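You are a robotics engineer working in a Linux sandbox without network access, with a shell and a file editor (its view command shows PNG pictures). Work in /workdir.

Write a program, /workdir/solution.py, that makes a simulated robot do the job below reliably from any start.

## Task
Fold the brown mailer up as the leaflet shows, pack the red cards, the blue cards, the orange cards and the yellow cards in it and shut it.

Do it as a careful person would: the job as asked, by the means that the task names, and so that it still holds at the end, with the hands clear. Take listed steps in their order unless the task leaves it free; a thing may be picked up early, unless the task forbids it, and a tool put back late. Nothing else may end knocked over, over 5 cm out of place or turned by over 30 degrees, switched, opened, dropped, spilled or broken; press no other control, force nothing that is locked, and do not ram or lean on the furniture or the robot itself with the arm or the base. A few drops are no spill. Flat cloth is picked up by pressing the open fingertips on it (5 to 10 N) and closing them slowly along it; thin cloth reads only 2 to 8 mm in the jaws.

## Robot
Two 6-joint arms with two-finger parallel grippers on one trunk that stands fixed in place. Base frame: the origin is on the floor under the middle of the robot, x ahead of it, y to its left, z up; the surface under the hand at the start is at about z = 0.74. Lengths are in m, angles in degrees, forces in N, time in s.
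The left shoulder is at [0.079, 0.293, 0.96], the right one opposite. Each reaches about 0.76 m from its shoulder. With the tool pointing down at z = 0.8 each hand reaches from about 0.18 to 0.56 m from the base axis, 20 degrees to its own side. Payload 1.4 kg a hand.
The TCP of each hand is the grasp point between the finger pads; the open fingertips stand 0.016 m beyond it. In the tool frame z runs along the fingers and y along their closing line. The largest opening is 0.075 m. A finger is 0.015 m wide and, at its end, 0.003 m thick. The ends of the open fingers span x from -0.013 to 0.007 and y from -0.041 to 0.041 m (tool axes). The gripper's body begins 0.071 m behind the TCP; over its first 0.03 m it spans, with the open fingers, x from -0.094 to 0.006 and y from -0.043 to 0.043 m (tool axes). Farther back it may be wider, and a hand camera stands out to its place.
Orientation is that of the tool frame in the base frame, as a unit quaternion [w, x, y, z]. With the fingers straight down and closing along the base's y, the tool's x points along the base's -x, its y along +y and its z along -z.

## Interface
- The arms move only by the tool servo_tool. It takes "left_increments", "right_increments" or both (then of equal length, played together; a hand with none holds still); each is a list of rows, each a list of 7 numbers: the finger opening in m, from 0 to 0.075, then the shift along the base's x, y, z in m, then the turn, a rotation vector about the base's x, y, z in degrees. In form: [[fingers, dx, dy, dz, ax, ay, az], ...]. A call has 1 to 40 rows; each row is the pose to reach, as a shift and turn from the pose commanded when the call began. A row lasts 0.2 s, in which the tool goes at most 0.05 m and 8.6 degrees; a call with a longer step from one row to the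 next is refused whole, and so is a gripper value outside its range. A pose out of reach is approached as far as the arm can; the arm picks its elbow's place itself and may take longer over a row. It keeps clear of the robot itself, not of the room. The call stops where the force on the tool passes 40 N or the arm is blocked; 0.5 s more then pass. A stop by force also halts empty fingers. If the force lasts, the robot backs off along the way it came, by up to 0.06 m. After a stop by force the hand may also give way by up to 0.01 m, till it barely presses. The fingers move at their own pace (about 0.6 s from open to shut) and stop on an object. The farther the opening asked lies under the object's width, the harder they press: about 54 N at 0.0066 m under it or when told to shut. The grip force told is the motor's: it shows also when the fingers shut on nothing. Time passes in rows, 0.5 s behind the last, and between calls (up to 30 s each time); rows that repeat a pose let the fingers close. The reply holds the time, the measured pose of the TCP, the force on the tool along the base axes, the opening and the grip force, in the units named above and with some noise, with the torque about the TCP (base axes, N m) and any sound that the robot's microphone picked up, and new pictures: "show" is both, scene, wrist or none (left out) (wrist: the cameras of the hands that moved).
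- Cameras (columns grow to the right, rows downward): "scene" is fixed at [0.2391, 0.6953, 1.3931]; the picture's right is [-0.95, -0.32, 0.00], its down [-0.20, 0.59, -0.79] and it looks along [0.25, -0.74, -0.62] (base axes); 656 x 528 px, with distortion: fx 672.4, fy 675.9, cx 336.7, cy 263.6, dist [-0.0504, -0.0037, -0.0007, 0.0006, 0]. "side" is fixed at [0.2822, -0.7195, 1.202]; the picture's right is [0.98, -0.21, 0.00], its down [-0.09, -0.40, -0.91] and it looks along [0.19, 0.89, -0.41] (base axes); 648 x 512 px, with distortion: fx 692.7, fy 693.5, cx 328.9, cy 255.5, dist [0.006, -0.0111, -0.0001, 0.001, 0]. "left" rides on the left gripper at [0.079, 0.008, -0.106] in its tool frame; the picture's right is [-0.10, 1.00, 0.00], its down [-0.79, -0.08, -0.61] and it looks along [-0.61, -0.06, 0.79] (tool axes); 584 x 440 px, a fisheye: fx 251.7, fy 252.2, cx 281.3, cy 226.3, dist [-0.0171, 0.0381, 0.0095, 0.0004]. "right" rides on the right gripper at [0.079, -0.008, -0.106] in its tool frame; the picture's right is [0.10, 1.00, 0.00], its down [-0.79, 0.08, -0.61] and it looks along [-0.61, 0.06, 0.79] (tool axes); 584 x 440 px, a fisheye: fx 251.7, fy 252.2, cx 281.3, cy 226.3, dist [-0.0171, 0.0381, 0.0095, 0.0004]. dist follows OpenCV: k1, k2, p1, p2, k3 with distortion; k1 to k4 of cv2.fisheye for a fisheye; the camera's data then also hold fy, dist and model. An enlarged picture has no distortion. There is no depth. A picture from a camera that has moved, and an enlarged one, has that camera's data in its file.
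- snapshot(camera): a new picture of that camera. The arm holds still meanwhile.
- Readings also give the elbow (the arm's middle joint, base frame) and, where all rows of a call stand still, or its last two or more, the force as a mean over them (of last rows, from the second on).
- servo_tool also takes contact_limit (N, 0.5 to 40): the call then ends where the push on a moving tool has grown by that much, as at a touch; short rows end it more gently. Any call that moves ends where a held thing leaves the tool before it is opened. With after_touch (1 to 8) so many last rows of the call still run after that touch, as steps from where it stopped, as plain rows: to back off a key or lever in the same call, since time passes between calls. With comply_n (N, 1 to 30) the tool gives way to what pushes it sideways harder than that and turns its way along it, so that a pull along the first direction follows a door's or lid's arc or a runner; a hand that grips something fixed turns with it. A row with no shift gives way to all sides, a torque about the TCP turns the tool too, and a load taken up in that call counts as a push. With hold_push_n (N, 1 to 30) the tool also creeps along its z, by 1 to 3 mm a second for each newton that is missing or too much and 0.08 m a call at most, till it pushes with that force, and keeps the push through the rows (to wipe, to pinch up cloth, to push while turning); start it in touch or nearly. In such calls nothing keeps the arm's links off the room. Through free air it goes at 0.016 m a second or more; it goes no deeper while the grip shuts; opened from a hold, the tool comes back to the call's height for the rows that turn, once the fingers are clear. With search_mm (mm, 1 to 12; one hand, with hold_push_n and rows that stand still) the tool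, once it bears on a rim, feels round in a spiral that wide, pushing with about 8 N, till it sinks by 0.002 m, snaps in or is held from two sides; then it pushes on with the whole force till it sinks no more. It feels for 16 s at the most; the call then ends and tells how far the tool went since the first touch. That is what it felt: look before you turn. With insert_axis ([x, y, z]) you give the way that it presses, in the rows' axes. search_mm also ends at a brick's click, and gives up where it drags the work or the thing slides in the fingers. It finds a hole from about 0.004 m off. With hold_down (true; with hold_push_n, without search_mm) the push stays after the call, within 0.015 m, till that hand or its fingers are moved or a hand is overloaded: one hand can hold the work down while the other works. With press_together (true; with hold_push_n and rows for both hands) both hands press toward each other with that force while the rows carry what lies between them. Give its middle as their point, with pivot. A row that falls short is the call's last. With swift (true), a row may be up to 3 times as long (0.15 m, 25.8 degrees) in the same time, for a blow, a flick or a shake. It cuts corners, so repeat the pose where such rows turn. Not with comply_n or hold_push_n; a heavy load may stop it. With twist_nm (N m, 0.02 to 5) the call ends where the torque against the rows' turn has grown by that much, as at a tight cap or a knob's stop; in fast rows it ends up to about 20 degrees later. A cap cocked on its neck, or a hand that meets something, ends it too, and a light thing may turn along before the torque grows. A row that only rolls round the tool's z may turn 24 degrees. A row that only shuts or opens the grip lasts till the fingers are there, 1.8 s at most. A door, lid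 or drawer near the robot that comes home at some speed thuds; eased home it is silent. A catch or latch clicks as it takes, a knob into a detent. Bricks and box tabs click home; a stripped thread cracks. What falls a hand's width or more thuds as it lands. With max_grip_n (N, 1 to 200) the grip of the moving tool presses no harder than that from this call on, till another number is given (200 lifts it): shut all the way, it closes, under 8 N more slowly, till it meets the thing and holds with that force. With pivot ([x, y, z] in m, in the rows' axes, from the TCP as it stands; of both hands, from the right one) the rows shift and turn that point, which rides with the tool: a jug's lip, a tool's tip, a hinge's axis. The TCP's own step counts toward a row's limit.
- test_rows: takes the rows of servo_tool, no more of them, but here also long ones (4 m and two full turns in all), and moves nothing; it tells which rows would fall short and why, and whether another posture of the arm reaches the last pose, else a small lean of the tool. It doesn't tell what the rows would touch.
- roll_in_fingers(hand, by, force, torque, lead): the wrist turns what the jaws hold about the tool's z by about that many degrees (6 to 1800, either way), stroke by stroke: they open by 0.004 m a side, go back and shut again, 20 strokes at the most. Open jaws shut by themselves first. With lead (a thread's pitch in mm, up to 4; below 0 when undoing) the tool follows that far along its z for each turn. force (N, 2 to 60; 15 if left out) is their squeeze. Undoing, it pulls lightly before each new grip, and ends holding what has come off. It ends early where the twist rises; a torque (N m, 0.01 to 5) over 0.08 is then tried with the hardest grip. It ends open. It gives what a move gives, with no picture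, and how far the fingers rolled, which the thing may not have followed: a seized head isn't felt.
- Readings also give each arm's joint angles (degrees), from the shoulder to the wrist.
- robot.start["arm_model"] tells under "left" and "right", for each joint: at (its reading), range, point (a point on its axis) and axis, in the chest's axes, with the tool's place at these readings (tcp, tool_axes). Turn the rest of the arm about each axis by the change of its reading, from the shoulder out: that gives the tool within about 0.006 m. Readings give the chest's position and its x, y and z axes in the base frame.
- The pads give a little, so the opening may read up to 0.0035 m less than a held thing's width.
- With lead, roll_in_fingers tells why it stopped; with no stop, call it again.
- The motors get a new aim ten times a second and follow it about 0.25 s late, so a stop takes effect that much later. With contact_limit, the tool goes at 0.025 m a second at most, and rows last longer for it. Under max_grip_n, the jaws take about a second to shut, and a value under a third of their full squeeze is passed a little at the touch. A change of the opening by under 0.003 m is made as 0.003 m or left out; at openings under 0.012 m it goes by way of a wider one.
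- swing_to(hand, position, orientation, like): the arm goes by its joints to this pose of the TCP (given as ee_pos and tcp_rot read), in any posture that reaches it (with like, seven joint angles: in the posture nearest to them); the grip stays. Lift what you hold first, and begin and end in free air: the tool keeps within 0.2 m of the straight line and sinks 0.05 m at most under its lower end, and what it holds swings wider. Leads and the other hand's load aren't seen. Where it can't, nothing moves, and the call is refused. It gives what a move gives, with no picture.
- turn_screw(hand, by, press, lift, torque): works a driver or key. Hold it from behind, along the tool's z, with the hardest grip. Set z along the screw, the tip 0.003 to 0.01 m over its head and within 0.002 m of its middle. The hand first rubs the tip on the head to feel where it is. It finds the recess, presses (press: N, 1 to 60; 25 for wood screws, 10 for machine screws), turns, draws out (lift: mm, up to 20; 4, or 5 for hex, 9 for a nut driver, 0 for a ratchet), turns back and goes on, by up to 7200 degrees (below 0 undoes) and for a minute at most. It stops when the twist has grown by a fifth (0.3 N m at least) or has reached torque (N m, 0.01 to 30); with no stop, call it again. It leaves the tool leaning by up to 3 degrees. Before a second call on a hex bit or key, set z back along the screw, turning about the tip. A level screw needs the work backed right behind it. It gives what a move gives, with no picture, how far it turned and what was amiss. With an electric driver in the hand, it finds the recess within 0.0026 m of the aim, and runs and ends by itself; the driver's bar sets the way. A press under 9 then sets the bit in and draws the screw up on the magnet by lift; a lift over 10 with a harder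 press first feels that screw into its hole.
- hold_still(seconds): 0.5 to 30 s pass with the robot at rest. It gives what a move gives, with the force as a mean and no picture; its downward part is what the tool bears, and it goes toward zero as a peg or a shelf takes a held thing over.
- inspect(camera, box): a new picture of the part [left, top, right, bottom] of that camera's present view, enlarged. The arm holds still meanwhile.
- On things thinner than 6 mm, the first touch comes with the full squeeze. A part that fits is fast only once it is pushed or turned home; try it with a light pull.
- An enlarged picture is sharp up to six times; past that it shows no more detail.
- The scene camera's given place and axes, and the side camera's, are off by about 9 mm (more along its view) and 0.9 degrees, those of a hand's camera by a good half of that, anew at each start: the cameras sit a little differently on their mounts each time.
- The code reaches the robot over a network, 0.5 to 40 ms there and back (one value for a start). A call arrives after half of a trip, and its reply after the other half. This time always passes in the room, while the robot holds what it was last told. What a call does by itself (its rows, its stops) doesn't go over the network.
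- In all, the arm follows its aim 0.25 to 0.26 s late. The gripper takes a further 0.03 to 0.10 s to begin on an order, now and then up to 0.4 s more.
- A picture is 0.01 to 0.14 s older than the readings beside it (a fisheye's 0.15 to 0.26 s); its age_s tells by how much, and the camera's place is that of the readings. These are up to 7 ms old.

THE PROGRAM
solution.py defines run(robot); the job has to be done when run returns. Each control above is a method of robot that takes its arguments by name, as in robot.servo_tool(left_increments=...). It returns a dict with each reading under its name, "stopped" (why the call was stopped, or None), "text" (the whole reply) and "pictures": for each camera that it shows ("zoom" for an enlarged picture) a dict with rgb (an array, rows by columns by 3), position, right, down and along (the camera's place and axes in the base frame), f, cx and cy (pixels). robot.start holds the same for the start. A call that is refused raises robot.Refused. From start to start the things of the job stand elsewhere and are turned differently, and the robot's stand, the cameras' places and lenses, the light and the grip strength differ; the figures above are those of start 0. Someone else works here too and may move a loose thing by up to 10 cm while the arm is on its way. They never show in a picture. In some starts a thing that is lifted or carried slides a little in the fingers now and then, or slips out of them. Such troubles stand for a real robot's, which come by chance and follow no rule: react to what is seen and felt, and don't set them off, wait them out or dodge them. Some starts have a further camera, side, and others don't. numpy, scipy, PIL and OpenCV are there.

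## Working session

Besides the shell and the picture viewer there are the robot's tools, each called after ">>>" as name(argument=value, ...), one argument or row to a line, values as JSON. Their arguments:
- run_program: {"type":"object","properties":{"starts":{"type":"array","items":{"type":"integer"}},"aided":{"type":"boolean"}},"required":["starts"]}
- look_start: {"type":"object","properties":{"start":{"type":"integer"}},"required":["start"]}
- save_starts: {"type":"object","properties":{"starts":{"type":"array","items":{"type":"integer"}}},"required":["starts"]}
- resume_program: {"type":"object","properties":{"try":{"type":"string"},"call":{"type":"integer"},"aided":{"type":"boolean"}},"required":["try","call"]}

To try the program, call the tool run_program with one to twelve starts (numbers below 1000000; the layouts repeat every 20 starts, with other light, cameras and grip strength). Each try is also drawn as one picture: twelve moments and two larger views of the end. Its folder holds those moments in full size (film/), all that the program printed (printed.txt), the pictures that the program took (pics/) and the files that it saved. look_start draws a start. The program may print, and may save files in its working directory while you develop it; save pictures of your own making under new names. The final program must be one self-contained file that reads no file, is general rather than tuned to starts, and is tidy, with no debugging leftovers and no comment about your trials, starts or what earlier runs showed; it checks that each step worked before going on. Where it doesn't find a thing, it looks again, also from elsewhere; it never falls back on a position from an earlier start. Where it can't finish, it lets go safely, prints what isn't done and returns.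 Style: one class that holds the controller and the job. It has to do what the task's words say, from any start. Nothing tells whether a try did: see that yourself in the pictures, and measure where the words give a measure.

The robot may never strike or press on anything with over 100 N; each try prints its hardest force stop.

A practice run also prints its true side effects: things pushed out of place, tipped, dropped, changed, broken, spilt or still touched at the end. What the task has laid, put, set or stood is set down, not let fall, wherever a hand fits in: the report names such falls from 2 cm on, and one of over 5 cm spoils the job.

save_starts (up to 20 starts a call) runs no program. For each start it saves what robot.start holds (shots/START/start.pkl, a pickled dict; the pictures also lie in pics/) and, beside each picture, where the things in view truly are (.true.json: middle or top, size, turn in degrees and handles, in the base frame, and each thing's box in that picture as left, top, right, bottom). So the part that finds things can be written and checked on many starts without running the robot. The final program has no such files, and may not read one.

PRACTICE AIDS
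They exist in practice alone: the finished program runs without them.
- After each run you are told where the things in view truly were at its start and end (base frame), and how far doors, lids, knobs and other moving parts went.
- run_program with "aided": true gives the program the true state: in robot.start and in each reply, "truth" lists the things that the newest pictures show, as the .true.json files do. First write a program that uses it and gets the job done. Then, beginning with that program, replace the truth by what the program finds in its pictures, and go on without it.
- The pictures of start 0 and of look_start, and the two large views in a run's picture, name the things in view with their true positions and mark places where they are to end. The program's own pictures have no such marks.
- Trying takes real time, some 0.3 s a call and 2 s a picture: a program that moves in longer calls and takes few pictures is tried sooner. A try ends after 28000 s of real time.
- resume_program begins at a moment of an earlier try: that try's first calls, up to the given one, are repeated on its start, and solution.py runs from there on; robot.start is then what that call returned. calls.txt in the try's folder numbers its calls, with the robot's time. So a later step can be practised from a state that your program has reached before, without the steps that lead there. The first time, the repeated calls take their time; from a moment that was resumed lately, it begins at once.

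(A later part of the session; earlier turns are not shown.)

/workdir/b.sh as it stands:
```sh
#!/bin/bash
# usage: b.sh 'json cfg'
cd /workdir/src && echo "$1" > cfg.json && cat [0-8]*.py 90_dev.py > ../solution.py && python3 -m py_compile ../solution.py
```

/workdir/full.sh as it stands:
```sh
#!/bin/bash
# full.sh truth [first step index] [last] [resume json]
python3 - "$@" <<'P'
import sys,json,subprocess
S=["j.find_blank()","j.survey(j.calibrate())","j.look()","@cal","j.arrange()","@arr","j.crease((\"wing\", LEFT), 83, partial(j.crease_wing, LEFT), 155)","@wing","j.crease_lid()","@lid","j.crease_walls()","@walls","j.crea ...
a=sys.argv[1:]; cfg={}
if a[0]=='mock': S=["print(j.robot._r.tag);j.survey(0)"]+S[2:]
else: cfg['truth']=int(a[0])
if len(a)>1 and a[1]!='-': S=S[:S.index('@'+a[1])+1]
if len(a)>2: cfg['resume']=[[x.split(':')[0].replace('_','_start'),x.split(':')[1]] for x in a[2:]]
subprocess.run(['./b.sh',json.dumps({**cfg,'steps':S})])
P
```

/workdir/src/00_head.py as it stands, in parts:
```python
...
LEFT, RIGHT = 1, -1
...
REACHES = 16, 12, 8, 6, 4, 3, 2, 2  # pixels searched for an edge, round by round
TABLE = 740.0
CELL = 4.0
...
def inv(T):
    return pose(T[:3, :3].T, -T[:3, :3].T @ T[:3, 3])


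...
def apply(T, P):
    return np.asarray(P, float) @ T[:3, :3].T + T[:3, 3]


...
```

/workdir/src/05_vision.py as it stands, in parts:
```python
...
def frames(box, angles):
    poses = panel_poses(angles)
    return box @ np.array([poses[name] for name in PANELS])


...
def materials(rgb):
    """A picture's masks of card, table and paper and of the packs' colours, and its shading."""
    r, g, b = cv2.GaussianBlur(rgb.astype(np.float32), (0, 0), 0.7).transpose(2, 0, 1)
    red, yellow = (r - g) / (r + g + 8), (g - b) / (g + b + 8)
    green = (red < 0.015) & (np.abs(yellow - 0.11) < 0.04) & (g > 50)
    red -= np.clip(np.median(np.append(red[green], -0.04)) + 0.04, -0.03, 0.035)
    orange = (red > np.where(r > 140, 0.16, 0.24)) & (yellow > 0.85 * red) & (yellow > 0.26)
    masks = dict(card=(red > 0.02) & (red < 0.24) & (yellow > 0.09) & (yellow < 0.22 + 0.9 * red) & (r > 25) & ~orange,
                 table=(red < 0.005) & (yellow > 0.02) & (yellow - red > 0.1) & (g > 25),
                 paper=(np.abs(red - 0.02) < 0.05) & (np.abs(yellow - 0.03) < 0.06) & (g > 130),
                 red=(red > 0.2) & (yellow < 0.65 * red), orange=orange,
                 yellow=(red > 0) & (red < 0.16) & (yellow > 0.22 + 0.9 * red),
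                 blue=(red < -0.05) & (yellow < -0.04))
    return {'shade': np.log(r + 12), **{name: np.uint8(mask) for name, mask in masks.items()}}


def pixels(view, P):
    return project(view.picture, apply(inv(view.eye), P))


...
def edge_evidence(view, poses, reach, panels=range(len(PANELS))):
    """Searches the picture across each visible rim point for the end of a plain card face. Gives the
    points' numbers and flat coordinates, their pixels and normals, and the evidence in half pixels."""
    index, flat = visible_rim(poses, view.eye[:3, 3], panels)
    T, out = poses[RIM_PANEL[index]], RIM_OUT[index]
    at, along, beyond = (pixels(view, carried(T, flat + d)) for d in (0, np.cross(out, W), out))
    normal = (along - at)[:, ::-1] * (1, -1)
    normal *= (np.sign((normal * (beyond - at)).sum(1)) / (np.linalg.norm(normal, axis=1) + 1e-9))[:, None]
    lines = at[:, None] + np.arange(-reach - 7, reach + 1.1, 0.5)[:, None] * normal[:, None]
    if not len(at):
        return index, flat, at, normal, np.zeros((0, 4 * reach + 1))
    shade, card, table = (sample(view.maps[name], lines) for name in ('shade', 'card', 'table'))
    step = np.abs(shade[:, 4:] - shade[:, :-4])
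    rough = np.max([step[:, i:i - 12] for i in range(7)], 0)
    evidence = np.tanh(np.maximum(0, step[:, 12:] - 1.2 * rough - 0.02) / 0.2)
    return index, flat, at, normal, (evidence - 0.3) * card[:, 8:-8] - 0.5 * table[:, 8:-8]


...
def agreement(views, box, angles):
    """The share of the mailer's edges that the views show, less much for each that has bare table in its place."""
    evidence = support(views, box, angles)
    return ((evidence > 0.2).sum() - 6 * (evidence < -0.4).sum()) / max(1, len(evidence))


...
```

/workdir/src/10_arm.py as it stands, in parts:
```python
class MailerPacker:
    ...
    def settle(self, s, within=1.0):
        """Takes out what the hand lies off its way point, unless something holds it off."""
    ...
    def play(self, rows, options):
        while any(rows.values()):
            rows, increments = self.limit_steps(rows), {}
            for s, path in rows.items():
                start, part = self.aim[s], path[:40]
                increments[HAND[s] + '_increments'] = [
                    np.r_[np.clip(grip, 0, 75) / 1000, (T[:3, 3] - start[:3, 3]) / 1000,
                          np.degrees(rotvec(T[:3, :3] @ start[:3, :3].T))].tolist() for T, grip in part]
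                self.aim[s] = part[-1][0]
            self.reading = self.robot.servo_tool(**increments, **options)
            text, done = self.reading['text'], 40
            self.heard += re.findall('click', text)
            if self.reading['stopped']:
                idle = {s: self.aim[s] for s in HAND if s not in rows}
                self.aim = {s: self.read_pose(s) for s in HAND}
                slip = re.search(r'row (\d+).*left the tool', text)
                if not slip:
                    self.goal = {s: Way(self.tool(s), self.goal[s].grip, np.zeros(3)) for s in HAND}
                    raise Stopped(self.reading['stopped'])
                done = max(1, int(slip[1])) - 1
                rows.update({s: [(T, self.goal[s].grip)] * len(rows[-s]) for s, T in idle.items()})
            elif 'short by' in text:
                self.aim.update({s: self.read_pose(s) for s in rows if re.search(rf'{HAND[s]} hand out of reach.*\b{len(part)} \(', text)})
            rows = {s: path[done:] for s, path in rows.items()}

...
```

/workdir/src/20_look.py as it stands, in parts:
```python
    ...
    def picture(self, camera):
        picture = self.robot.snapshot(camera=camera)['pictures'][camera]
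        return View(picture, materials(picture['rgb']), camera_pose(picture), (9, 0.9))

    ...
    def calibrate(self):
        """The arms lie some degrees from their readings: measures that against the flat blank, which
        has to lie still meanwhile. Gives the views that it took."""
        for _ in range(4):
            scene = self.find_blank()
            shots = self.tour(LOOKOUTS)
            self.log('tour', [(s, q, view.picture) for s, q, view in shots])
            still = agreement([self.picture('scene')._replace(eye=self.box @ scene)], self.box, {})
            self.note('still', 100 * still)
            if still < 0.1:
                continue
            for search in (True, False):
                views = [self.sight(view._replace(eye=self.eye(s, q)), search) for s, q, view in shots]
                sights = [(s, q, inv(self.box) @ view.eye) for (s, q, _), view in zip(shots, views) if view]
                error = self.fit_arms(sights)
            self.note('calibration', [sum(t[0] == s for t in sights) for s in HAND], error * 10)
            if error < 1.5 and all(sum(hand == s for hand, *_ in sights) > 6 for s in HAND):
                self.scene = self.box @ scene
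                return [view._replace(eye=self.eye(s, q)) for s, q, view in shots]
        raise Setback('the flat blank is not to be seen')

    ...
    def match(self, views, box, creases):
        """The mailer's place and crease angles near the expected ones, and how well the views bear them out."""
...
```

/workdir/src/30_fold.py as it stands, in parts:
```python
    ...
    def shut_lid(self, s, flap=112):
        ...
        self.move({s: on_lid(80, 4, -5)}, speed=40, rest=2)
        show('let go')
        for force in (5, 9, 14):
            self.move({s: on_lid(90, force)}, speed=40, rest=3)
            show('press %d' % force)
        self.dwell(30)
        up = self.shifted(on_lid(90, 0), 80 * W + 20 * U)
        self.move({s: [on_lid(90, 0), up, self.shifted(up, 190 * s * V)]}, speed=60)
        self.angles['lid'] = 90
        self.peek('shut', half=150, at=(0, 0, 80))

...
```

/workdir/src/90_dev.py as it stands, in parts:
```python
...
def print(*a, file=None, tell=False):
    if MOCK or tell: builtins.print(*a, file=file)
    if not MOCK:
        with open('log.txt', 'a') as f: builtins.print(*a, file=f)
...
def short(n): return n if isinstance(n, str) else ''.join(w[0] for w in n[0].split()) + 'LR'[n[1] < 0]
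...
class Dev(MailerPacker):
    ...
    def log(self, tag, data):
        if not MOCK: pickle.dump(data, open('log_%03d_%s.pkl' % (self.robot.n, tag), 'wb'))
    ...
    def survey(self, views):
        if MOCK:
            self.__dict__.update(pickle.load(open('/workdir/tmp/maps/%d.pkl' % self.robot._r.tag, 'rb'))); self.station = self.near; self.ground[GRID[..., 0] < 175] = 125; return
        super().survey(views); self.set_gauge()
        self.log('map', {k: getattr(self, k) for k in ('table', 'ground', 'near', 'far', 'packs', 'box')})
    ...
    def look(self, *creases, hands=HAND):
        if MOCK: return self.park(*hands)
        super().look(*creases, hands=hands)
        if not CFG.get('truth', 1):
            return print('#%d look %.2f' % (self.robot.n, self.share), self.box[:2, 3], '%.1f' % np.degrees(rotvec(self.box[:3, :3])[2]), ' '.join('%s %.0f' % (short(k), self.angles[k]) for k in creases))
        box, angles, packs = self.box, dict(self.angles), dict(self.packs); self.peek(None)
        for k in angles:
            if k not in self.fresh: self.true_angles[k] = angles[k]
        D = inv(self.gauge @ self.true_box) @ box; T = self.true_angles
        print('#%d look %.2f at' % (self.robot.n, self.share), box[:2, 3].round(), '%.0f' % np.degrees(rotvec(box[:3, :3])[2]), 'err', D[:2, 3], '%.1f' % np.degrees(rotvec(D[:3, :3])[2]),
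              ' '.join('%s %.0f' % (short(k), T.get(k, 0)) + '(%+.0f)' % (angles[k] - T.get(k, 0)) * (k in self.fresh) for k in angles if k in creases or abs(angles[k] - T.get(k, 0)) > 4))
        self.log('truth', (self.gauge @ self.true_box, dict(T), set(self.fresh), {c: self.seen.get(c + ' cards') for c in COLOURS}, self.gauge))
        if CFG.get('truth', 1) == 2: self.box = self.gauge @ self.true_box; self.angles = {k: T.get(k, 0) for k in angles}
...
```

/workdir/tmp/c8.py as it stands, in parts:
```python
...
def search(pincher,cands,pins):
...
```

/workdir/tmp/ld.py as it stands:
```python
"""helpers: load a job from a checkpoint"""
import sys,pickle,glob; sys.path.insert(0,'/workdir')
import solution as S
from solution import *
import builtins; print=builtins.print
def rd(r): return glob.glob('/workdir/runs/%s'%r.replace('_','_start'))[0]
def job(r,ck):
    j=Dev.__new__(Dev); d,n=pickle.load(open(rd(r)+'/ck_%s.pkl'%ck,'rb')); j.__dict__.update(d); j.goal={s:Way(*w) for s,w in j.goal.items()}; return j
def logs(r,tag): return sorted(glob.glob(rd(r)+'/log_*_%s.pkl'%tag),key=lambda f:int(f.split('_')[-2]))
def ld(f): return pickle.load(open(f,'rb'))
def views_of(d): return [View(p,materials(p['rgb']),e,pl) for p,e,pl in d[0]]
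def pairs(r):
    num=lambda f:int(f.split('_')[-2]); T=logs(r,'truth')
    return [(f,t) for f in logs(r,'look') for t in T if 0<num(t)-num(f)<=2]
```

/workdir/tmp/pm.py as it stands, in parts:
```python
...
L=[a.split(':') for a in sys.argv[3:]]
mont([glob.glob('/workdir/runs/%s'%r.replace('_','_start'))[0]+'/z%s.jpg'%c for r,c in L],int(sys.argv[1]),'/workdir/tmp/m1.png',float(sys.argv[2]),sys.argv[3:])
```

```bash
cd /workdir; cat > tmp/ov.py <<'E'
"""ov.py run ck index... : overlay of the fit on logged looks"""
import sys; sys.path.insert(0,'/workdir/tmp')
from ld import *
r=sys.argv[1]; j=Dev.__new__(Dev); out=[]
L=logs(r,'look')
for k in map(int,sys.argv[2:]):
    f=L[k] if k<0 else min(L,key=lambda f:abs(int(f.split('_')[-2])-k))
    d=ld(f); vs=views_of(d); j.angles=d[2]; j.locked={k:90 for k in d[2] if d[2][k]==90 and k!='lid'}
    fit=j.match(vs,d[1],d[3]); print(f[-20:],'%.2f'%fit.score,(fit.box-d[1])[:2,3],['%.2f'%agreement([v],fit.box,fit.angles) for v in vs],{short(n):round(fit.angles[n]) for n in d[3]})
    row=[]
    for v in vs:
        im=v.picture['rgb'].copy(); i,fl,at,n,e=edge_evidence(v,frames(fit.box,fit.angles),1)
        c=np.clip(np.int32(pixels(v,apply(fit.box,(20,0,30)))),(140,120),np.array(im.shape[1::-1])-(140,120))-(140,120)
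        im=cv2.resize(im[c[1]:c[1]+240,c[0]:c[0]+280],None,fx=1.6,fy=1.6)
        for p,x in zip(at,e.max(1)): cv2.circle(im,tuple(np.int32((p-c+.5)*1.6)),1,(0,255,0) if x>.2 else (255,0,0) if x<-.4 else (0,0,255),-1)
        row.append(im)
    row+=[0*row[0]]*(3-len(row)); out.append(np.hstack(row))
cv2.imwrite('/workdir/tmp/m1.png',np.vstack(out)[...,::-1])
E
python3 tmp/ov.py 095_3 -2 -1
```

```text
rt3/log_848_look.pkl -0.57 [-1.7 -6.6] ['-0.79', '-0.15', '0.32'] {'lid': 90}
rt3/log_852_look.pkl -0.09 [-2.5 -4. ] ['0.32', '0.16', '0.16'] {'lid': 91, 'flap': 70, 'wL': 90, 'wR': 112}
```

View /workdir/tmp/m1.png

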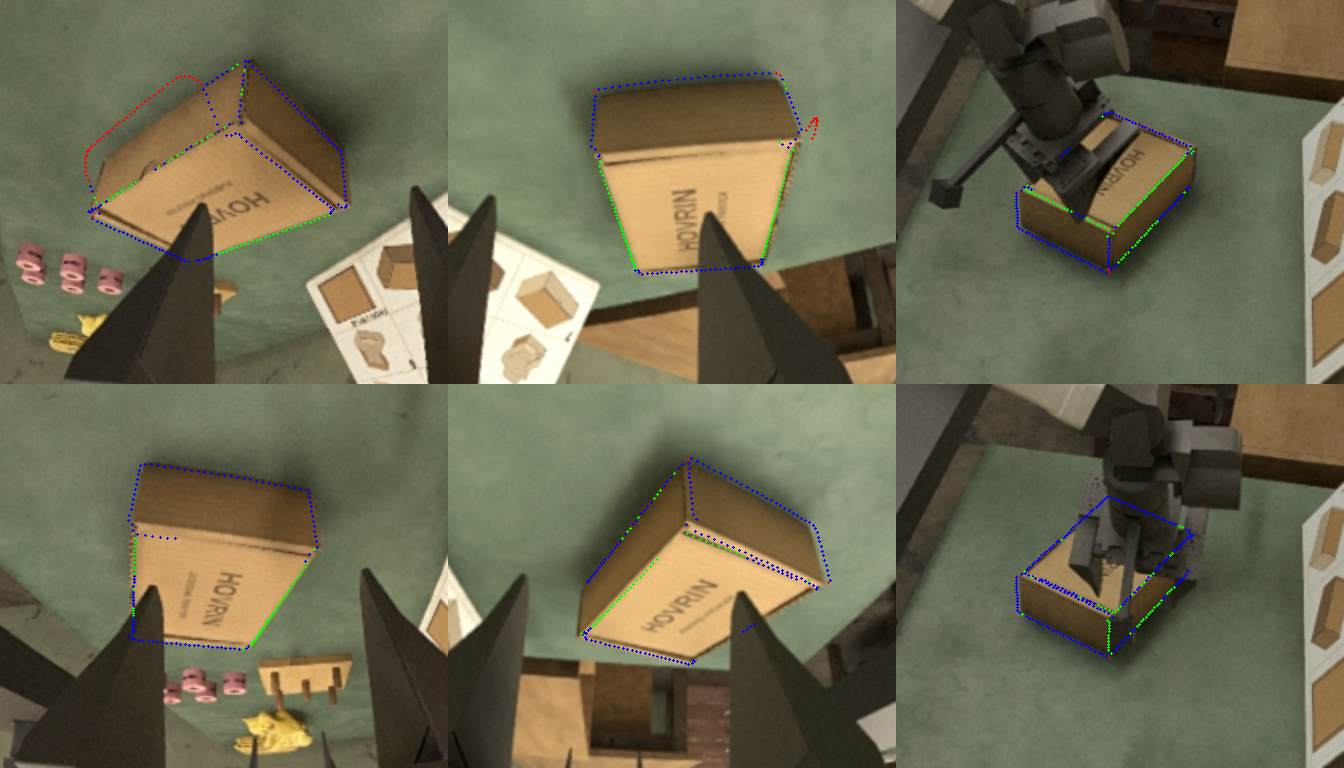

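```bash
cd /workdir; python3 - <<'E'
import sys; sys.path.insert(0,'tmp'); from ed import *
sub('V',"return {'shade': np.log(r + 12),","return {'shade': np.dstack([np.log(r + 12), HUE * red]),")
sub('V',"step = np.abs(shade[:, 4:] - shade[:, :-4])","step = np.linalg.norm(shade[:, 4:] - shade[:, :-4], axis=2)")
sub('H',"TABLE = 740.0","HUE = 1.5\nTABLE = 740.0")
sub('F',"        self.angles['lid'] = 90\n","        self.angles.update(dict.fromkeys(('lid', 'flap', ('wing', LEFT), ('wing', RIGHT)), 90))\n")
E
./full.sh 1; cat > tmp/bench.py <<'E'
"""bench.py 'python stmt' : replays logged looks"""
import sys; sys.path.insert(0,'/workdir/tmp')
from ld import *
exec(sys.argv[1]); cv2.setNumThreads(1)
R={}
for r in ['094_%d'%k for k in (1,3,5,6,7,8)]:
    P=pairs(r)
    for f,t in P[3:]:
        d=ld(f); tb,ta,fresh=ld(t)[:3]; n=int(f.split('_')[-2])
        if r[-1] in '567' and n>{'5':545,'6':619,'7':546}[r[-1]] or r[-1]=='3' and n>845: continue
        stage='built' if d[2].get(('outer',1))==90 else 'walls' if d[2].get('back') else 'flat'
        if stage=='flat' and not d[3]: continue
        j=Dev.__new__(Dev); j.angles=d[2]; j.locked={k:90 for k in d[2] if d[2][k]==90 and k!='lid' and ('outer',-1) in d[2]}
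        fit=j.match(views_of(d),d[1],d[3]); D=inv(tb)@fit.box
        R.setdefault(stage,[]).append((fit.score,np.linalg.norm(D[:2,3]),[fit.angles[k]-ta[k] for k in d[3] if k in fresh]))
for k,v in R.items():
    s=np.array([x[0] for x in v]); e=np.array([x[1] for x in v]); a=np.abs(np.concatenate([x[2] for x in v]))
    print(sys.argv[1],k,len(v),'score min %.2f med %.2f'%(s.min(),np.median(s)),'pos med %.1f max %.1f'%(np.median(e),e.max()),'ang med %.1f p90 %.1f max %.0f'%(np.median(a),np.percentile(a,90),a.max()))
for f in logs('095_3','look')[-2:]:
    d=ld(f); j.angles={**d[2],'flap':90,('wing',1):90,('wing',-1):90}; fit=j.match(views_of(d),d[1],('lid',)); print('shut %.2f %.0f'%(fit.score,fit.angles['lid']),(fit.box-d[1])[:2,3])
E
export OMP_NUM_THREADS=1; time (for h in 0 1.0; do python3 tmp/bench.py S.HUE=$h > tmp/b$h.txt & done; wait; for h in 1.5 2.2; do python3 tmp/bench.py S.HUE=$h > tmp/b$h.txt & done; wait); cat tmp/b0.txt tmp/b1.0.txt tmp/b1.5.txt tmp/b2.2.txt
```

```text
numpy/_core/fromnumeric.py:3860: RuntimeWarning: Mean of empty slice.
  return _methods._mean(a, axis=axis, dtype=dtype,
numpy/_core/_methods.py:144: RuntimeWarning: invalid value encountered in scalar divide
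  ret = ret.dtype.type(ret / rcount)
Traceback (most recent call last):
  File "/workdir/tmp/bench.py", line 18, in <module>
    print(sys.argv[1],k,len(v),'score min %.2f med %.2f'%(s.min(),np.median(s)),'pos med %.1f max %.1f'%(np.median(e),e.max()),'ang med %.1f p90 %.1f max %.0f'%(np.median(a),np.percentile(a,90),a.max()))
                                                                                                                                                                              ~~~~~~~~~~~~~^^^^^^
IndexError: index -1 is out of bounds for axis 0 with size 0
numpy/_core/fromnumeric.py:3860: RuntimeWarning: Mean of empty slice.
  return _methods._mean(a, axis=axis, dtype=dtype,
numpy/_core/_methods.py:144: RuntimeWarning: invalid value encountered in scalar divide
  ret = ret.dtype.type(ret / rcount)
Traceback (most recent call last):
  File "/workdir/tmp/bench.py", line 18, in <module>
    print(sys.argv[1],k,len(v),'score min %.2f med %.2f'%(s.min(),np.median(s)),'pos med %.1f max %.1f'%(np.median(e),e.max()),'ang med %.1f p90 %.1f max %.0f'%(np.median(a),np.percentile(a,90),a.max()))
                                                                                                                                                                              ~~~~~~~~~~~~~^^^^^^
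IndexError: index -1 is out of bounds for axis 0 with size 0
numpy/_core/fromnumeric.py:3860: RuntimeWarning: Mean of empty slice.
  return _methods._mean(a, axis=axis, dtype=dtype,
numpy/_core/_methods.py:144: RuntimeWarning: invalid value encountered in scalar divide
  ret = ret.dtype.type(ret / rcount)
Traceback (most recent call last):
  File "/workdir/tmp/bench.py", line 18, in <module>
    print(sys.argv[1],k,len(v),'score min %.2f med %.2f'%(s.min(),np.median(s)),'pos med %.1f max %.1f'%(np.median(e),e.max()),'ang med %.1f p90 %.1f max %.0f'%(np.median(a),np.percentile(a,90),a.max()))
                                                                                                                                                                              ~~~~~~~~~~~~~^^^^^^
IndexError: index -1 is out of bounds for axis 0 with size 0
numpy/_core/fromnumeric.py:3860: RuntimeWarning: Mean of empty slice.
  return _methods._mean(a, axis=axis, dtype=dtype,
numpy/_core/_methods.py:144: RuntimeWarning: invalid value encountered in scalar divide
  ret = ret.dtype.type(ret / rcount)
Traceback (most recent call last):
  File "/workdir/tmp/bench.py", line 18, in <module>
    print(sys.argv[1],k,len(v),'score min %.2f med %.2f'%(s.min(),np.median(s)),'pos med %.1f max %.1f'%(np.median(e),e.max()),'ang med %.1f p90 %.1f max %.0f'%(np.median(a),np.percentile(a,90),a.max()))
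                                                                                                                                                                              ~~~~~~~~~~~~~^^^^^^
IndexError: index -1 is out of bounds for axis 0 with size 0

real	6m45.157s
user	13m15.047s
sys	0m2.271s
```

```bash
cd /workdir; wc -c tmp/b*.txt; python3 - <<'E' 2>&1 | tail -12
import sys; sys.path.insert(0,'/workdir/tmp')
from ld import *
for f,t in pairs('094_3')[3:9]:
    d=ld(f); x=ld(t); print(f[-16:],d[3],len(x[2]),list(x[2])[:3],{short(k):round(v) for k,v in d[2].items()})
E
```

```text
4077 tmp/b.txt
   0 tmp/b0.txt
   0 tmp/b1.0.txt
   0 tmp/b1.5.txt
   0 tmp/b2.2.txt
 351 tmp/before.txt
 187 tmp/built.txt
4615 total
log_114_look.pkl () 10 [('back ear', 1), ('front ear', -1), ('front ear', 1)] {}
log_130_look.pkl (('wing', 1),) 10 [('back ear', 1), ('front ear', -1), ('front ear', 1)] {'wL': 12}
log_163_look.pkl (('wing', 1),) 10 [('back ear', 1), ('front ear', -1), ('front ear', 1)] {'wL': 94}
log_204_look.pkl ('flap',) 10 [('back ear', 1), ('front ear', -1), ('front ear', 1)] {'wL': 97, 'flap': 70}
log_219_look.pkl (('wing', -1),) 10 [('back ear', 1), ('front ear', -1), ('front ear', 1)] {'wL': 93, 'flap': 68, 'wR': 12}
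log_256_look.pkl (('wing', -1),) 10 [('back ear', 1), ('front ear', -1), ('front ear', 1)] {'wL': 92, 'flap': 68, 'wR': 92}
```

```bash
cd /workdir; sed -i 's/np.concatenate(\[x\[2\] for x in v\])/np.concatenate([[0]]+[x[2] for x in v])/' tmp/bench.py; export OMP_NUM_THREADS=1; (for h in 0 1.5; do python3 tmp/bench.py S.HUE=$h 2>&1 | tail -6 > tmp/b$h.txt & done; wait); cat tmp/b0.txt tmp/b1.5.txt
```

```text
S.HUE=0 flat 30 score min 0.60 med 0.73 pos med 0.5 max 1.3 ang med 0.0 p90 0.0 max 0
S.HUE=0 walls 75 score min -0.08 med 0.59 pos med 0.6 max 5.5 ang med 1.6 p90 3.9 max 46
S.HUE=0 built 29 score min 0.20 med 0.36 pos med 1.0 max 2.2 ang med 1.5 p90 3.6 max 4
shut -0.27 90 [-1.1 -8.7]
shut -0.18 90 [-2.2 -4.1]
S.HUE=1.5 flat 30 score min 0.62 med 0.75 pos med 0.5 max 1.3 ang med 0.0 p90 0.0 max 0
S.HUE=1.5 walls 75 score min 0.19 med 0.61 pos med 0.6 max 5.5 ang med 1.4 p90 3.7 max 20
S.HUE=1.5 built 29 score min 0.26 med 0.39 pos med 0.8 max 1.8 ang med 1.5 p90 3.5 max 4
shut 0.38 89 [ 1.2 -0.7]
shut 0.37 92 [0.1 1.1]
```

```bash
cd /workdir; for t in risen over down "press 3"; do echo "-- $t"; grep -h -B1 " $t:" runs/094_start[138]/log.txt runs/093_start2/log.txt | grep '^\[' | cut -c1-90; done; echo; grep -h "^pick" runs/094*/log.txt | awk '{$1=$2=$3=$4="";print}' | tr -d '\n' | tr -s ' '; echo; grep -h "STOPPED\|crowding\|drag" runs/094*/log.txt | cut -c1-60 | sort | uniq -c | sort -rn | head -20; for k in 0 1 3 4 5 6 7 8; do grep "checkpoint" runs/094_start$k/log.txt | awk '{printf "%s=%s ",$3,$5}'; echo; done
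```

```text
-- risen
[ 29.8 -94.8  78.9] [-0.5  0.7 -0.3] [13.8 94.5 22.2] 2.0 []
[ 27.1 102.3  81.1] [-0.3 -0.9 -0.7] [-17.7 -32.8   1.5] 0.0 ['click', 'click']
[  25.5 -102.4   82.7] [ 0.2  2.4 -1.3] [20.2 93.9 22. ] 2.1 []
[25.  97.3 83.1] [ 0.5 -2.6 -1.3] [-17.4 -30.8   2.9] 0.0 ['click', 'click']
[ 21.5 -94.4  66.5] [ 0.3 -3.1  3.1] [18.1 94.  22.4] 2.2 []
[ 26.5 103.1  80.5] [-0.1 -1.5 -0.8] [-14.7 -33.9   3.2] 0.0 ['click', 'click']
[ 29.6 -99.1  76.7] [-0.8  0.3  0.4] [19.2 95.1 21.6] 2.0 []
[ 27.3 101.2  78.9] [ 0.1 -1.6 -0.6] [-17.3 -32.7   3.2] 0.0 ['click', 'click']
-- over
[ 29.1 -77.5  55.3] [  1.    1.7 -13.6] [13.9 94.5 22.1] 2.0 []
[26.8 77.  48.7] [  0.8  -0.7 -12. ] [-17.4 -32.9   1.5] 0.0 ['click', 'click']
[ 26.7 -76.5  49.9] [  1.1   0.6 -12.3] [20.3 93.8 21.9] 2.1 []
[26.2 78.6 48.9] [  1.2  -1.5 -12.4] [-17.3 -30.7   2.8] 0.0 ['click', 'click']
[ 25.5 -76.6  58.2] [  0.2   0.7 -14.3] [18.2 94.1 22.3] 2.2 []
[27.9 77.1 50.2] [  0.2  -0.4 -12.2] [-14.6 -33.9   3.1] 0.0 ['click', 'click']
[ 27.2 -77.1  56.4] [  1.8   2.1 -14.5] [19.2 94.9 21.6] 2.0 []
[25.8 77.7 50.9] [  0.8  -0.9 -12.7] [-17.2 -32.6   3. ] 0.0 ['click', 'click']
-- down
[ 30.6 -75.4  52.6] [-0.  -0.7 -3.7] [-19.9 -64.4  10.8] 27.5 []
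[28.5 76.3 49.4] [ 0.4  0.2 -3.2] [-17.7  69.5  15.2] 27.5 []
[ 27.5 -74.9  51.7] [ 0.8 -0.5 -3.7] [-19.  -65.7  12.6] 27.3 []
[27.4 76.6 51.1] [ 0.8 -0.  -3.8] [-19.1  67.9   9.6] 27.7 []
[ 25.5 -72.4  51.7] [ 0.1 -3.1 -3.1] [-20.4 -63.8  12.1] 28.2 []
[29.9 76.  53. ] [ 0.3  0.2 -4.1] [-18.1  66.6   7.4] 28.2 []
[ 28.7 -75.8  52. ] [ 0.6 -0.3 -3.9] [-18.9 -67.9  12.2] 27.3 []
[27.3 75.7 51.2] [ 0.5  0.7 -3.5] [-19.1  67.8  12.9] 27.3 []
-- press 3
[ 30.9 -75.6  53.7] [-0.  -0.5 -2.9] [-15.9 -86.4  11.7] 8.5 []
[33.4 77.  54.5] [-0.1 -0.3 -3.3] [-14.5  86.9  16.3] 8.5 []
[ 31.7 -76.9  55.5] [ 0.3  0.5 -3.7] [-16.8 -85.9   7.4] 8.4 []
[30.8 76.2 54.3] [ 0.3  0.1 -3.2] [-17.6  85.8  10. ] 8.4 []
[ 32.7 -75.4  54.2] [-0.5 -1.  -2.7] [-14.6 -86.5  11.3] 8.3 []
[32.5 76.4 55.9] [-0.2  0.1 -3.6] [-17.6  84.9   7.7] 8.3 []
[ 31.3 -76.9  54.3] [ 0.2  0.2 -3.4] [-16.2 -86.3  13.2] 8.6 []
[32.1 75.9 54.1] [-0.2  0.6 -2.9] [-15.   86.8  14. ] 8.6 []

 [ 0.6 -0.6] [1.3 0.3] [ 0.1 -0.9] [-0.2 -1.6] [1.2 1.3] [-0.8 2.8] [-260. -559.8] [-1.3 0.6] [ 1. -1.3] [ 2.1 -0.4] [ 0.2 -0.8] [ 0.3 -0.7] [0.7 0. ] [ 3.4 -1.1] [ 1.4 -0.7] [1.9 1.4] [-183.5 -623.7] [-192.9 -640.3] [-191.8 -631.9] [-186. -636.1] [-188.6 -624.5] [-189.3 -622.4] [-189.2 -634.4] [-188.5 -619.2] [-187.7 -628.7] [-187.8 -628.1] [-193.6 -628.1] [-190.9 -630.1] [-186.6 -625. ] [-188.1 -623.7] [-190. -629.4] [-189.5 -639.5] [-191.7 -630.8] [-194. -629.] [-192.6 -625.9] [-192. -628.1] [-188.3 -624.6] [-186.6 -629.2] [-189.8 -639.9] [-189.8 -625.5] [-182.7 -625.6] [-189.5 -621. ] [-182.9 -624. ] [-183.2 -627. ] [-185.4 -633.8] [-189.5 -629.7] [-193. -621.8] [-184. -618.7] [-185.3 -630.4] [ 0.8 -0.1] [ 1.2 -1.1] [ 0.7 -1. ] [ 1.6 -0.2] [-0.7 0.9] [-0.9 1. ] [-0.8 1.3] [-1. 1.7] [1.9 1.1] [ 0.5 -0.7] [1.1 2.8] [-1.5 0.3] [1. 1.1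] [ 1.2 -1.5] [-0.7 0.6] [ 0.7 -1.5] [0.5 0.5] [-0.1 -1.1] [-0.4 -1.3] [-1.2 0.2] [ 0.4 -0.1]
      4 STOPPED stopped in row 2 (right hand): the force on the tool
      3 STOPPED stopped in row 14 (right hand): the force on the too
      2 STOPPED stopped in row 12 (right hand): the force on the too
      1 left crowding ['yellow', 'blue']
      1 drag yellow [603.9 -83.1] [ 581.4 -211.1] (0, 25, 0)
      1 drag yellow [ 586.2 -207. ] [ 431.2 -210.6] (0, 25, 0)
      1 drag red [376.4 284.2] [428.7 267.2] (0, 25, 0)
      1 drag orange [559. 113.] [431.9 140.1] (0, 42, 0)
      1 drag blue [ 506.7 -209.4] [ 532.8 -224.1] (0, 25, 0)
      1 STOPPED stopped in row 7 (left hand): the force on the tool 
      1 STOPPED stopped in row 4 (left hand): the force on the tool 
      1 STOPPED stopped in row 19 (right hand): the force on the too
      1 STOPPED stopped in row 13 (right hand): the force on the too
      1 STOPPED stopped in row 11 (left hand): the force on the tool
      1 STOPPED stopped in row 10 (left hand): the force on the tool
cal=62 arr=114 wing=164 lid=254 walls=404 ears=528 side1=865 side2=911 packed=1021 
cal=62 arr=163 wing=212 lid=299 walls=438 ears=584 side1=652 
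cal=62 arr=116 wing=165 lid=258 walls=359 ears=524 side1=589 side2=635 packed=746 
cal=62 arr=378 wing=491 lid=583 walls=680 ears=835 
cal=62 arr=118 wing=166 lid=262 walls=372 ears=527 
cal=62 arr=193 wing=242 lid=331 walls=441 ears=601 
cal=62 arr=115 wing=163 lid=254 walls=349 ears=528 
cal=62 arr=169 wing=218 lid=313 walls=410 ears=558 side1=622 side2=669 packed=790 
```

```bash
cd /workdir; sed -n '1,/checkpoint ears/p' runs/094_start4/log.txt | grep -v "^  B\|pressed\|lifted\|under\|freed\|held" | cut -c1-130 | sed -n '4,80p'
```

```text
#62 look 0.87 at [315. -63.] 17 err [ 0.1 -0.1] -0.1 
== checkpoint cal call 62
shift blue [ 548.6 -210.7] [ 560. -240.] 0.0
NOTE 64 ['right hand out of reach, approached as far as the arm can: row 11 (row 11: joint 4 at its end (1 is at the shoulder); sh
pick blue -1 22 [ 1.4 -0.7]
opening 44.8
opening 44.8
#85 look 0.87 at [315. -63.] 17 err [-0.  -0.2] -0.1 
shift yellow [ 474.2 -216.7] [ 584. -320.] 0.0
pick yellow -1 22 [1.9 1.4]
opening 44.8
opening 44.8
#106 look 0.87 at [315. -63.] 17 err [ 0.1 -0.2] -0.1 
shift red [375.2 215.1] [440. 232.] -60.0
pick red 1 22 [-183.5 -623.7]
#115 look 0.87 at [315. -63.] 17 err [ 0.1 -0.2] -0.1 
shift red [375.3 215.2] [440. 232.] -60.0
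pick red 1 22 [-192.9 -640.3]
#124 look 0.87 at [315. -63.] 17 err [-0.2 -0.2] -0.1 
shift red [375.2 215.3] [440. 232.] -60.0
pick red 1 22 [-191.8 -631.9]
#133 look 0.86 at [315. -63.] 17 err [ 0.1 -0.1] -0.1 
shift red [375.4 215.5] [440. 232.] -60.0
pick red 1 22 [-186.  -636.1]
#142 look 0.87 at [315. -63.] 17 err [ 0.3 -0.3] -0.1 
shift red [375.7 214.8] [440. 232.] -60.0
pick red 1 22 [-188.6 -624.5]
#151 look 0.87 at [315. -63.] 17 err [ 0.  -0.3] -0.1 
shift red [375.2 214.9] [440. 232.] -60.0
pick red 1 22 [-189.3 -622.4]
#160 look 0.87 at [315. -63.] 17 err [ 0.1 -0.1] -0.1 
shift red [375.2 215.3] [440. 232.] -60.0
pick red 1 22 [-189.2 -634.4]
#169 look 0.87 at [315. -63.] 17 err [-0.  -0.3] -0.1 
shift red [375.4 215. ] [440. 232.] -60.0
pick red 1 22 [-188.5 -619.2]
#178 look 0.87 at [315. -63.] 17 err [ 0.1 -0.4] -0.1 
#188 look 0.88 at [283. -51.] 5 err [ 0.  -0.2] -0.0 
shift red [375.5 215.2] [440. 232.] -60.0
pick red 1 22 [-187.7 -628.7]
#197 look 0.88 at [283. -51.] 5 err [ 0.2 -0.4] -0.0 
shift red [375.2 215. ] [440. 232.] -60.0
pick red 1 22 [-187.8 -628.1]
#206 look 0.88 at [283. -51.] 5 err [ 0.1 -0.5] -0.0 
shift red [375.5 215.2] [440. 232.] -60.0
pick red 1 22 [-193.6 -628.1]
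#215 look 0.87 at [283. -51.] 5 err [ 0.2 -0.4] -0.0 
shift red [375.6 215.2] [440. 232.] -60.0
pick red 1 22 [-190.9 -630.1]
#224 look 0.88 at [283. -51.] 5 err [ 0.2 -0.2] -0.0 
shift red [375.7 215.4] [440. 232.] -60.0
pick red 1 22 [-186.6 -625. ]
#233 look 0.88 at [283. -51.] 5 err [ 0.  -0.4] -0.0 
shift red [375.6 215.3] [440. 232.] -60.0
pick red 1 22 [-188.1 -623.7]
#242 look 0.88 at [283. -51.] 5 err [-0.2 -0.1] -0.1 
shift red [375.6 215.1] [440. 232.] -60.0
pick red 1 22 [-190.  -629.4]
#251 look 0.88 at [283. -51.] 5 err [ 0.4 -0.2] -0.0 
shift red [375.3 214.9] [440. 232.] -60.0
pick red 1 22 [-189.5 -639.5]
#260 look 0.88 at [283. -51.] 5 err [ 0.1 -0.3] -0.0 
shift red [375.2 215.3] [440. 232.] -60.0
pick red 1 22 [-191.7 -630.8]
#269 look 0.88 at [283. -52.] 5 err [-0.1 -0.5] -0.0 
shift red [375.8 214.9] [440. 232.] -60.0
pick red 1 22 [-194. -629.]
#278 look 0.88 at [283. -51.] 5 err [-0.  -0.3] 0.0 
#288 look 0.87 at [277. -59.] -1 err [ 0.3 -0.2] -0.1 
shift red [375.4 215.3] [440. 232.] -60.0
pick red 1 22 [-192.6 -625.9]
#297 look 0.87 at [277. -59.] -1 err [ 0.2 -0.2] -0.1 
shift red [375.5 215.1] [440. 232.] -60.0
pick red 1 22 [-192.  -628.1]
#306 look 0.88 at [277. -59.] -1 err [ 0.2 -0.2] -0.1 
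shift red [375.4 215.1] [440. 232.] -60.0
pick red 1 22 [-188.3 -624.6]
```

```bash
cd /workdir; cat > tmp/sm.py <<'E'
"""sm.py runprefix [starts] : compact story of each run"""
import sys,glob,re
for d in sorted(glob.glob('/workdir/runs/%s_start*'%sys.argv[1]),key=lambda d:int(d.split('start')[-1])):
    if len(sys.argv)>2 and d.split('start')[-1] not in sys.argv[2:]: continue
    out=[]; last=None
    for l in open(d+'/log.txt'):
        w=l.split()
        if not w: continue
        if len(w)>2 and w[1]=='look':
            pos=[float(x) for x in re.search(r'\[([^\]]*)\]',l)[1].split()]
            e=re.search(r'err \[([^\]]*)\] \S+(.*)',l); rest=e[2] if e else l.split(']')[-1].split(None,1)[-1] if len(l.split(']')[-1].split())>1 else ''
            A=re.findall(r'(\w+) (-?\d+)(\([^)]*\))?',rest); want=re.search(r'\{(.*)\}',l)
            if want: A=[a for a in A if a[0] in want[1].split()][:1] if len(want[1].split())>4 else [a for a in A if a[0]==(want[1].split() or [''])[0]]
            t=' '.join(a+b for a,b,c in A[-1:])
            if float(w[2])<.22: t+='(score%s)'%w[2]
            if e and max(abs(float(x)) for x in e[1].split())>3: t+='(err%s)'%','.join(e[1].split())
            out.append(t or '.')
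        elif w[0]=='==': out.append('|%s=%s|'%(w[2],w[4]))
        elif w[0] in('shift','drag'): out.append(w[0]+':'+w[1][0])
        elif w[0]=='pick':
            v=[float(x) for x in re.search(r'\[([^\]]*)\]',l)[1].split()]; out.append('P'+w[1][0]+('(MOVED %d %d)'%tuple(v) if max(map(abs,v))>6 else ''))
        elif w[0]=='opening' and not 38<float(w[1])<52: out.append('op%s'%w[1])
        elif w[0]=='NOTE' and 'stopped in' in l and 'left the tool' not in l: out.append('STOP#%s(%s)'%(w[1],re.sub(r'.*\((\w+) hand\): (the force on the tool passed its limit at )?([^(;]*).*',r'\1 \3',l.strip())[:30]))
        elif w[0]=='NOTE' and re.search('thud|crack',l): out.append('THUD#'+w[1])
        elif w[0]=='settle' and float(w[2])>2: out.append('settle(%s,%s)'%(w[1],w[2]))
        elif w[0] in('SETBACK','CRASH','left','calibration','still','WARN','Not','Done'): out.append('<'+l.strip()[:90]+'>')
    print(d.split('start')[-1]+':',' '.join(out).replace('. .','..').replace('. .','..'))
E
python3 - <<'E'
import sys; sys.path.insert(0,'tmp'); from ed import *
sub('D',"if k in creases or abs(angles[k] - T.get(k, 0)) > 4))","if k in creases or abs(angles[k] - T.get(k, 0)) > 5.5), '{%s}' % ' '.join(map(short, creases)))")
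sub('D',"self.angles[k]) for k in creases))","self.angles[k]) for k in creases), '{%s}' % ' '.join(map(short, creases)))")
E
python3 tmp/sm.py 094 | sed 's/|ears=.*//' | cut -c1-700
```

```text
0: <still 62.6> <calibration [12, 11] 6.0> . |cal=62| drag:y . shift:b Pb ... |arr=114| wL10 wL100 |wing=164| flap71 wR10 wR96 |lid=254| beR-1 front11 feL1 . feL-1 iL14 iR-0 iR12 |walls=404| feL84 beL84 feR86 beR86 
1: <still 32.7> <calibration [12, 11] 6.0> . |cal=62| shift:b Pb . shift:r Pr(MOVED -260 -559) . shift:r Pr ...... |arr=163| wL10 wL100 |wing=212| flap66 wR9 wR94 |lid=299| beR-1 beR-1 front11 feL0 feL-9 iL14 iR12 |walls=438| feL82 feL88 beL89 feR88 beR85 
3: <still 69.8> <calibration [12, 11] 5.2> . |cal=62| shift:r Pr . shift:b Pb .. |arr=116| wL10 wL97 |wing=165| flap68 wR10 wR96 |lid=258| beR-1 front12 feL-7 iL13 iR16 |walls=359| feL85 feL90 feR-7 feR83 feR90 beR87 
4: <still 88.1> <calibration [12, 12] 7.3> . |cal=62| shift:b Pb . shift:y Py . shift:r Pr(MOVED -183 -623) . shift:r Pr(MOVED -192 -640) . shift:r Pr(MOVED -191 -631) . shift:r Pr(MOVED -186 -636) . shift:r Pr(MOVED -188 -624) . shift:r Pr(MOVED -189 -622) . shift:r Pr(MOVED -189 -634) . shift:r Pr(MOVED -188 -619) .. shift:r Pr(MOVED -187 -628) . shift:r Pr(MOVED -187 -628) . shift:r Pr(MOVED -193 -628) . shift:r Pr(MOVED -190 -630) . shift:r Pr(MOVED -186 -625) . shift:r Pr(MOVED -188 -623) . shift:r Pr(MOVED -190 -629) . shift:r Pr(MOVED -189 -639) . shift:r Pr(MOVED -191 -630) . shift:r Pr(MOVED -194 -629) .. shift:r Pr(MOVED -192 -625) . shift:r Pr(MOVED -192 -628) . shift:r Pr(MOVED -
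5: <still 76.7> <calibration [12, 12] 6.1> . |cal=62| shift:b Pb . shift:r Pr .. |arr=118| wL12 wL100 |wing=166| flap69 wR10 wR96 |lid=262| beR-1 . front16 feL-13 iL16 iR14 |walls=372| feL85 feL90 beL86 feR86 beR86 
6: <still 73.7> <calibration [12, 11] 6.1> . |cal=62| shift:r Pr . shift:y Py . shift:y Py . shift:y Py . shift:y Py . shift:b Pb . |arr=193| wL11 wL100 |wing=242| flap61 wR10 wR96 |lid=331| . beR-1 front12 feL-10 iL13 iR13 |walls=441| feL85 feL90 feR-9 feR91 STOP#559(right 40 N ) op0.0 op0.0 iR13 beR92 
7: <still 77.6> <calibration [12, 12] 7.6> . |cal=62| shift:r Pr . shift:y Py .. |arr=115| wL11 wL100 |wing=163| flap68 wR7 wR98 |lid=254| beR-1 front11 feL-1 iL13 iR13 |walls=349| feL79 feL90 beL84 beL93 feR90 beR89 
8: <still 70.9> <calibration [12, 12] 6.8> . |cal=62| shift:b Pb . drag:r . shift:o Po . shift:o Po . shift:r Pr .. |arr=169| wL7 wL99 |wing=218| . flap66 wR8 wR95 |lid=313| beR-1 front11 feL-5 iL13 iR12 |walls=410| feL84 feL90 beL86 feR87 beR86 
```

```bash
cd /workdir; for k in 0 1 5 6; do echo "== $k"; sed -n '/checkpoint lid/,/checkpoint walls/p' runs/094_start$k/log.txt | grep -v "checkpoint" | cut -c1-230 | head -n -4; done; echo == 3;  sed -n '/checkpoint walls/,/checkpoint ears/p' runs/094_start3/log.txt | sed -n '9,15p' | cut -c1-420; echo == 6;  sed -n '/checkpoint walls/,/checkpoint ears/p' runs/094_start6/log.txt | sed -n '9,19p' | cut -c1-420
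```

```text
== 0
wing grip 2.2
#261 t408 z: back 138 beL -6 beR -6 lid -126 off [-0.3  0.2] 0.8 tilt 0
#275 look 0.71 at [382. -14.] 0 err [-0.4  0. ] -0.3 back 74 lid -69 beL -1(-2) beR -1(-2)
pinch 62.7 54.3 29.5
#290 look 0.70 at [381. -14.] 0 err [-0.3  0.4] -0.2 front 11
  B front 18/0.5(-4,2) 22/1.2(-5,2) 23/2.3(-4,2) 26/3.4(-4,2) 29/4.6(-5,2) 33/6.1(-5,2) 42/8.0(-6,2) 93/8.1(-4,4) 131/6.1(-26,-4) 147/1.3(-1,-13) 154/0.9(1,-2)
#309 t501 pressed: front 59 off [ 0.6 -0.4] 0.4 tilt 0
#319 look 0.68 at [381. -14.] 0 err [-1.   0.5] -0.1 front 50 feR 1(+0) feL 1(-0)
#329 look 0.67 at [407. -13.] 1 err [-0.3 -0.1] -0.3 
  B front 48/0.4(-2,1) 60/0.9(-2,2) 75/1.5(-3,2) 85/2.8(-2,2) 98/3.8(-3,2) 110/4.8(-3,1) 121/6.6(-2,1) 132/9.3(-1,-1) 137/14.8(-0,-1)
#346 t574 pressed: back 71 feL -7 feR -7 front 138 off [0.6 0.1] 0.3 tilt 0
#356 look 0.43 at [407. -13.] 1 err [-0.6  0.2] -0.1 front 100 feR -1(-1) feL -1(-1)
pinch 63.8 56.3 33.8
#372 look 0.46 at [407. -12.] 1 err [-0.2 -0.5] -0.1 iL 14(-1)
== 1
wing grip 2.0
#306 t467 z: back 139 beL -8 beR -8 lid -124 off [-1.8  0.7] 0.8 tilt 0
#320 look 0.53 at [379. -12.] -1 err [ 0.6 -1.5] -0.5 back 75 lid -69 beL -1(-11) beR -1(-15)
#330 look 0.55 at [403. -10.] -0 err [ 1.1 -1.6] -0.7 beL -1(-9) beR -1(-9)
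pinch 62.9 54.1 27.8
#346 look 0.60 at [405.  -9.] -0 err [ 0.5 -1.1] -0.5 front 11
  B front 13/0.7(-5,0) 15/1.4(-4,-0) 16/2.1(-3,-0) 19/2.9(-4,-0) 22/3.9(-4,-0) 23/5.1(-3,-0) 26/6.3(-3,-0) 32/7.7(-3,-0) 55/8.6(-2,2) 113/5.4(-6,5) 136/1.6(-11,-9) 143/1.6(-1,-4) 151/0.8(2,-4)
#367 t576 pressed: back 71 front 52 off [0.6 1.1] 0.9 tilt 0
#377 look 0.60 at [406.  -9.] 0 err [ 0.5 -1.3] -0.5 front 48 feR 1(-0) feL 0(-0)
  B front 45/0.2(-1,1) 55/0.6(-1,1) 65/1.0(-1,0) 74/1.3(1,0) 78/3.0(2,-0) 89/3.7(0,-1) 100/4.4(1,-1) 112/5.2(1,-1) 124/5.1(2,-1) 133/8.7(3,-1) 139/13.7(3,-2) 143/18.5(4,-2)
#397 t638 pressed: feL -20 feR -20 front 144 off [-0.6  1.3] 0.6 tilt 0
#407 look 0.23 at [405.  -9.] 0 err [-1.7 -1.3] -0.4 front 88 feR -9(+4) feL -9(+9)
== 5
wing grip 2.0
#269 t422 z: back 138 beL -8 beR -8 lid -126 off [-1.   1.1] 0.7 tilt 0
#283 look 0.69 at [381. -13.] -0 err [-0.2 -0.1] 0.0 back 74 lid -68 beL -1(-2) beR -1(-1)
#293 look 0.68 at [404. -14.] -0 err [-0.  -0.4] -0.0 
pinch 64.4 59.4 30.3
#309 look 0.68 at [403. -15.] -0 err [-0.4 -0.6] -0.0 front 16
  B front 17/0.6(-3,1) 23/1.1(-2,1) 28/1.8(-2,1) 30/2.7(-2,1) 33/3.6(-2,1) 37/4.7(-2,0) 41/6.0(-2,0) 48/7.6(-3,0) 95/6.1(-1,3) 112/3.8(-4,3) 123/5.3(-3,3) 132/5.6(-3,3) 135/8.8(-2,3) 138/11.6(-2,2) 142/13.4(-1,2) 144/16.6(-0,2)
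#333 t532 pressed: feL -26 feR -26 front 146 off [0.6 0.6] 0.1 tilt 0
#343 look 0.54 at [403. -15.] 0 err [-0.3 -0.4] -0.1 front 89 feR -13(-2) feL -13(+8)
== 6
#341 look 0.65 at [276.  26.] -1 err [-0.2 -0.9] 0.1 
wing grip 2.0
#348 t512 z: back 138 beL -7 beR -7 lid -125 off [-0.2  1.1] 0.3 tilt 0
#362 look 0.66 at [386.  25.] -0 err [ 1.1 -0.2] 0.2 back 73 lid -71 beL -1(-1) beR -1(-1)
pinch 64.4 54.2 28.4
#377 look 0.65 at [388.  25.] 0 err [ 0.7 -0.3] 0.0 front 12
  B front 16/0.7(-4,2) 18/1.4(-3,1) 22/2.2(-3,1) 25/3.0(-4,1) 27/4.1(-4,1) 31/5.3(-4,1) 35/6.6(-4,1) 47/7.7(-3,2) 94/5.5(-1,4) 108/4.8(-3,4) 119/4.5(-2,4) 129/4.3(-2,4) 133/7.0(-1,4) 136/9.1(-1,4) 138/11.5(-0,3) 141/13.4(0,3) 143/
#402 t609 pressed: feL -22 feR -22 front 144 off [-0.2  0.4] -0.1 tilt 0
#412 look 0.57 at [388.  25.] 0 err [0.1 0.1] 0.3 front 90 feR -10(+14) feL -10(+4)
== 3
#434 t738 pressed: back 64 beL 145 off [0.2 0. ] 0.1 tilt 0
#444 look 0.60 at [386. -49.] 1 err [-0.1 -0.3] -0.2 back 65 lid -71 beL 87(+3) feR -7(+11)
  B feR 13/0.6(-0,1) 25/0.7(-1,2) 35/1.2(0,1) 46/1.9(-1,2) 64/2.1(-3,-2) 83/1.9(-4,-2) 99/1.6(-3,-1) 115/1.8(-2,3) 134/1.9(-3,5) 148/1.6(-3,5)
#461 t798 pressed: feR 142 front 80 off [0.2 0.3] 0.2 tilt 0
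#471 look 0.61 at [386. -49.] 1 err [-0.1 -0.3] -0.2 lid -71 front 80 feR 83(+2)
  B feR 95/0.9(-2,-1) 111/1.1(-2,1) 127/0.9(-2,2) 139/1.0(-1,1) 149/0.7(-0,3) 155/0.8(-0,2)
#484 t855 pressed: feR 151 front 77 off [0.2 0.3] 0.2 tilt 0
== 6
#518 t839 pressed: back 63 beL 143 off [-0.1  0.1] -0.2 tilt 0
#528 look 0.61 at [388.  27.] 0 err [ 0.1 -0.6] 0.2 back 63 lid -72 beL 85(+2) feR -9(+14)
  B feR 12/0.8(0,0) 25/0.9(-0,1) 33/2.0(-0,2) 55/1.4(-3,0) 69/1.8(-2,-0) 86/1.6(-3,-0) 102/1.9(-2,2) 121/1.4(-2,4) 136/1.4(-1,5) 147/1.1(-1,5) 157/0.9(-0,3)
#546 t901 pressed: feR 153 off [0.  0.6] -0.2 tilt 0
#556 look 0.61 at [389.  27.] 0 err [ 0.1 -0.5] 0.2 lid -72 front 80 feR 91(+2)
NOTE 559 ['stopped in row 19 (right hand): the force on the tool passed its limit at 40 N (the readings are from after the stop); the commanded pose is now the measured one']
STOPPED stopped in row 19 (right hand): the force on the tool passed its limit at 40 N (the readings are from after the stop); the commanded pose is now the measured one
opening 0.0
opening 0.0
#567 look 0.57 at [389.  26.] 0 err [ 0.3 -0.7] 0.1 wL 86 flap 62 wR 95 back 63 lid -72 beL 85(+2) beR -1(-1) front 80 feR 91(+2) feL 90(-0) iL 13(-1) iR 13(-1)
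  B beR 12/0.1(-5,-4) 23/0.4(-5,-3) 33/0.9(-5,-2) 43/1.4(-5,-2) 55/1.5(-6,-1) 65/1.5(-5,-1) 76/1.3(-5,-1) 86/1.3(-4,-0) 97/1.2(-1,1) 109/0.4(-1,3) 118/0.7(-4,4) 128/0.7(-4,4) 138/0.6(-4,4) 145/0.0(-5,5) 149/0.0(-7,3) 153/0.0(-6,3) 157/0.1(-6,3)
```

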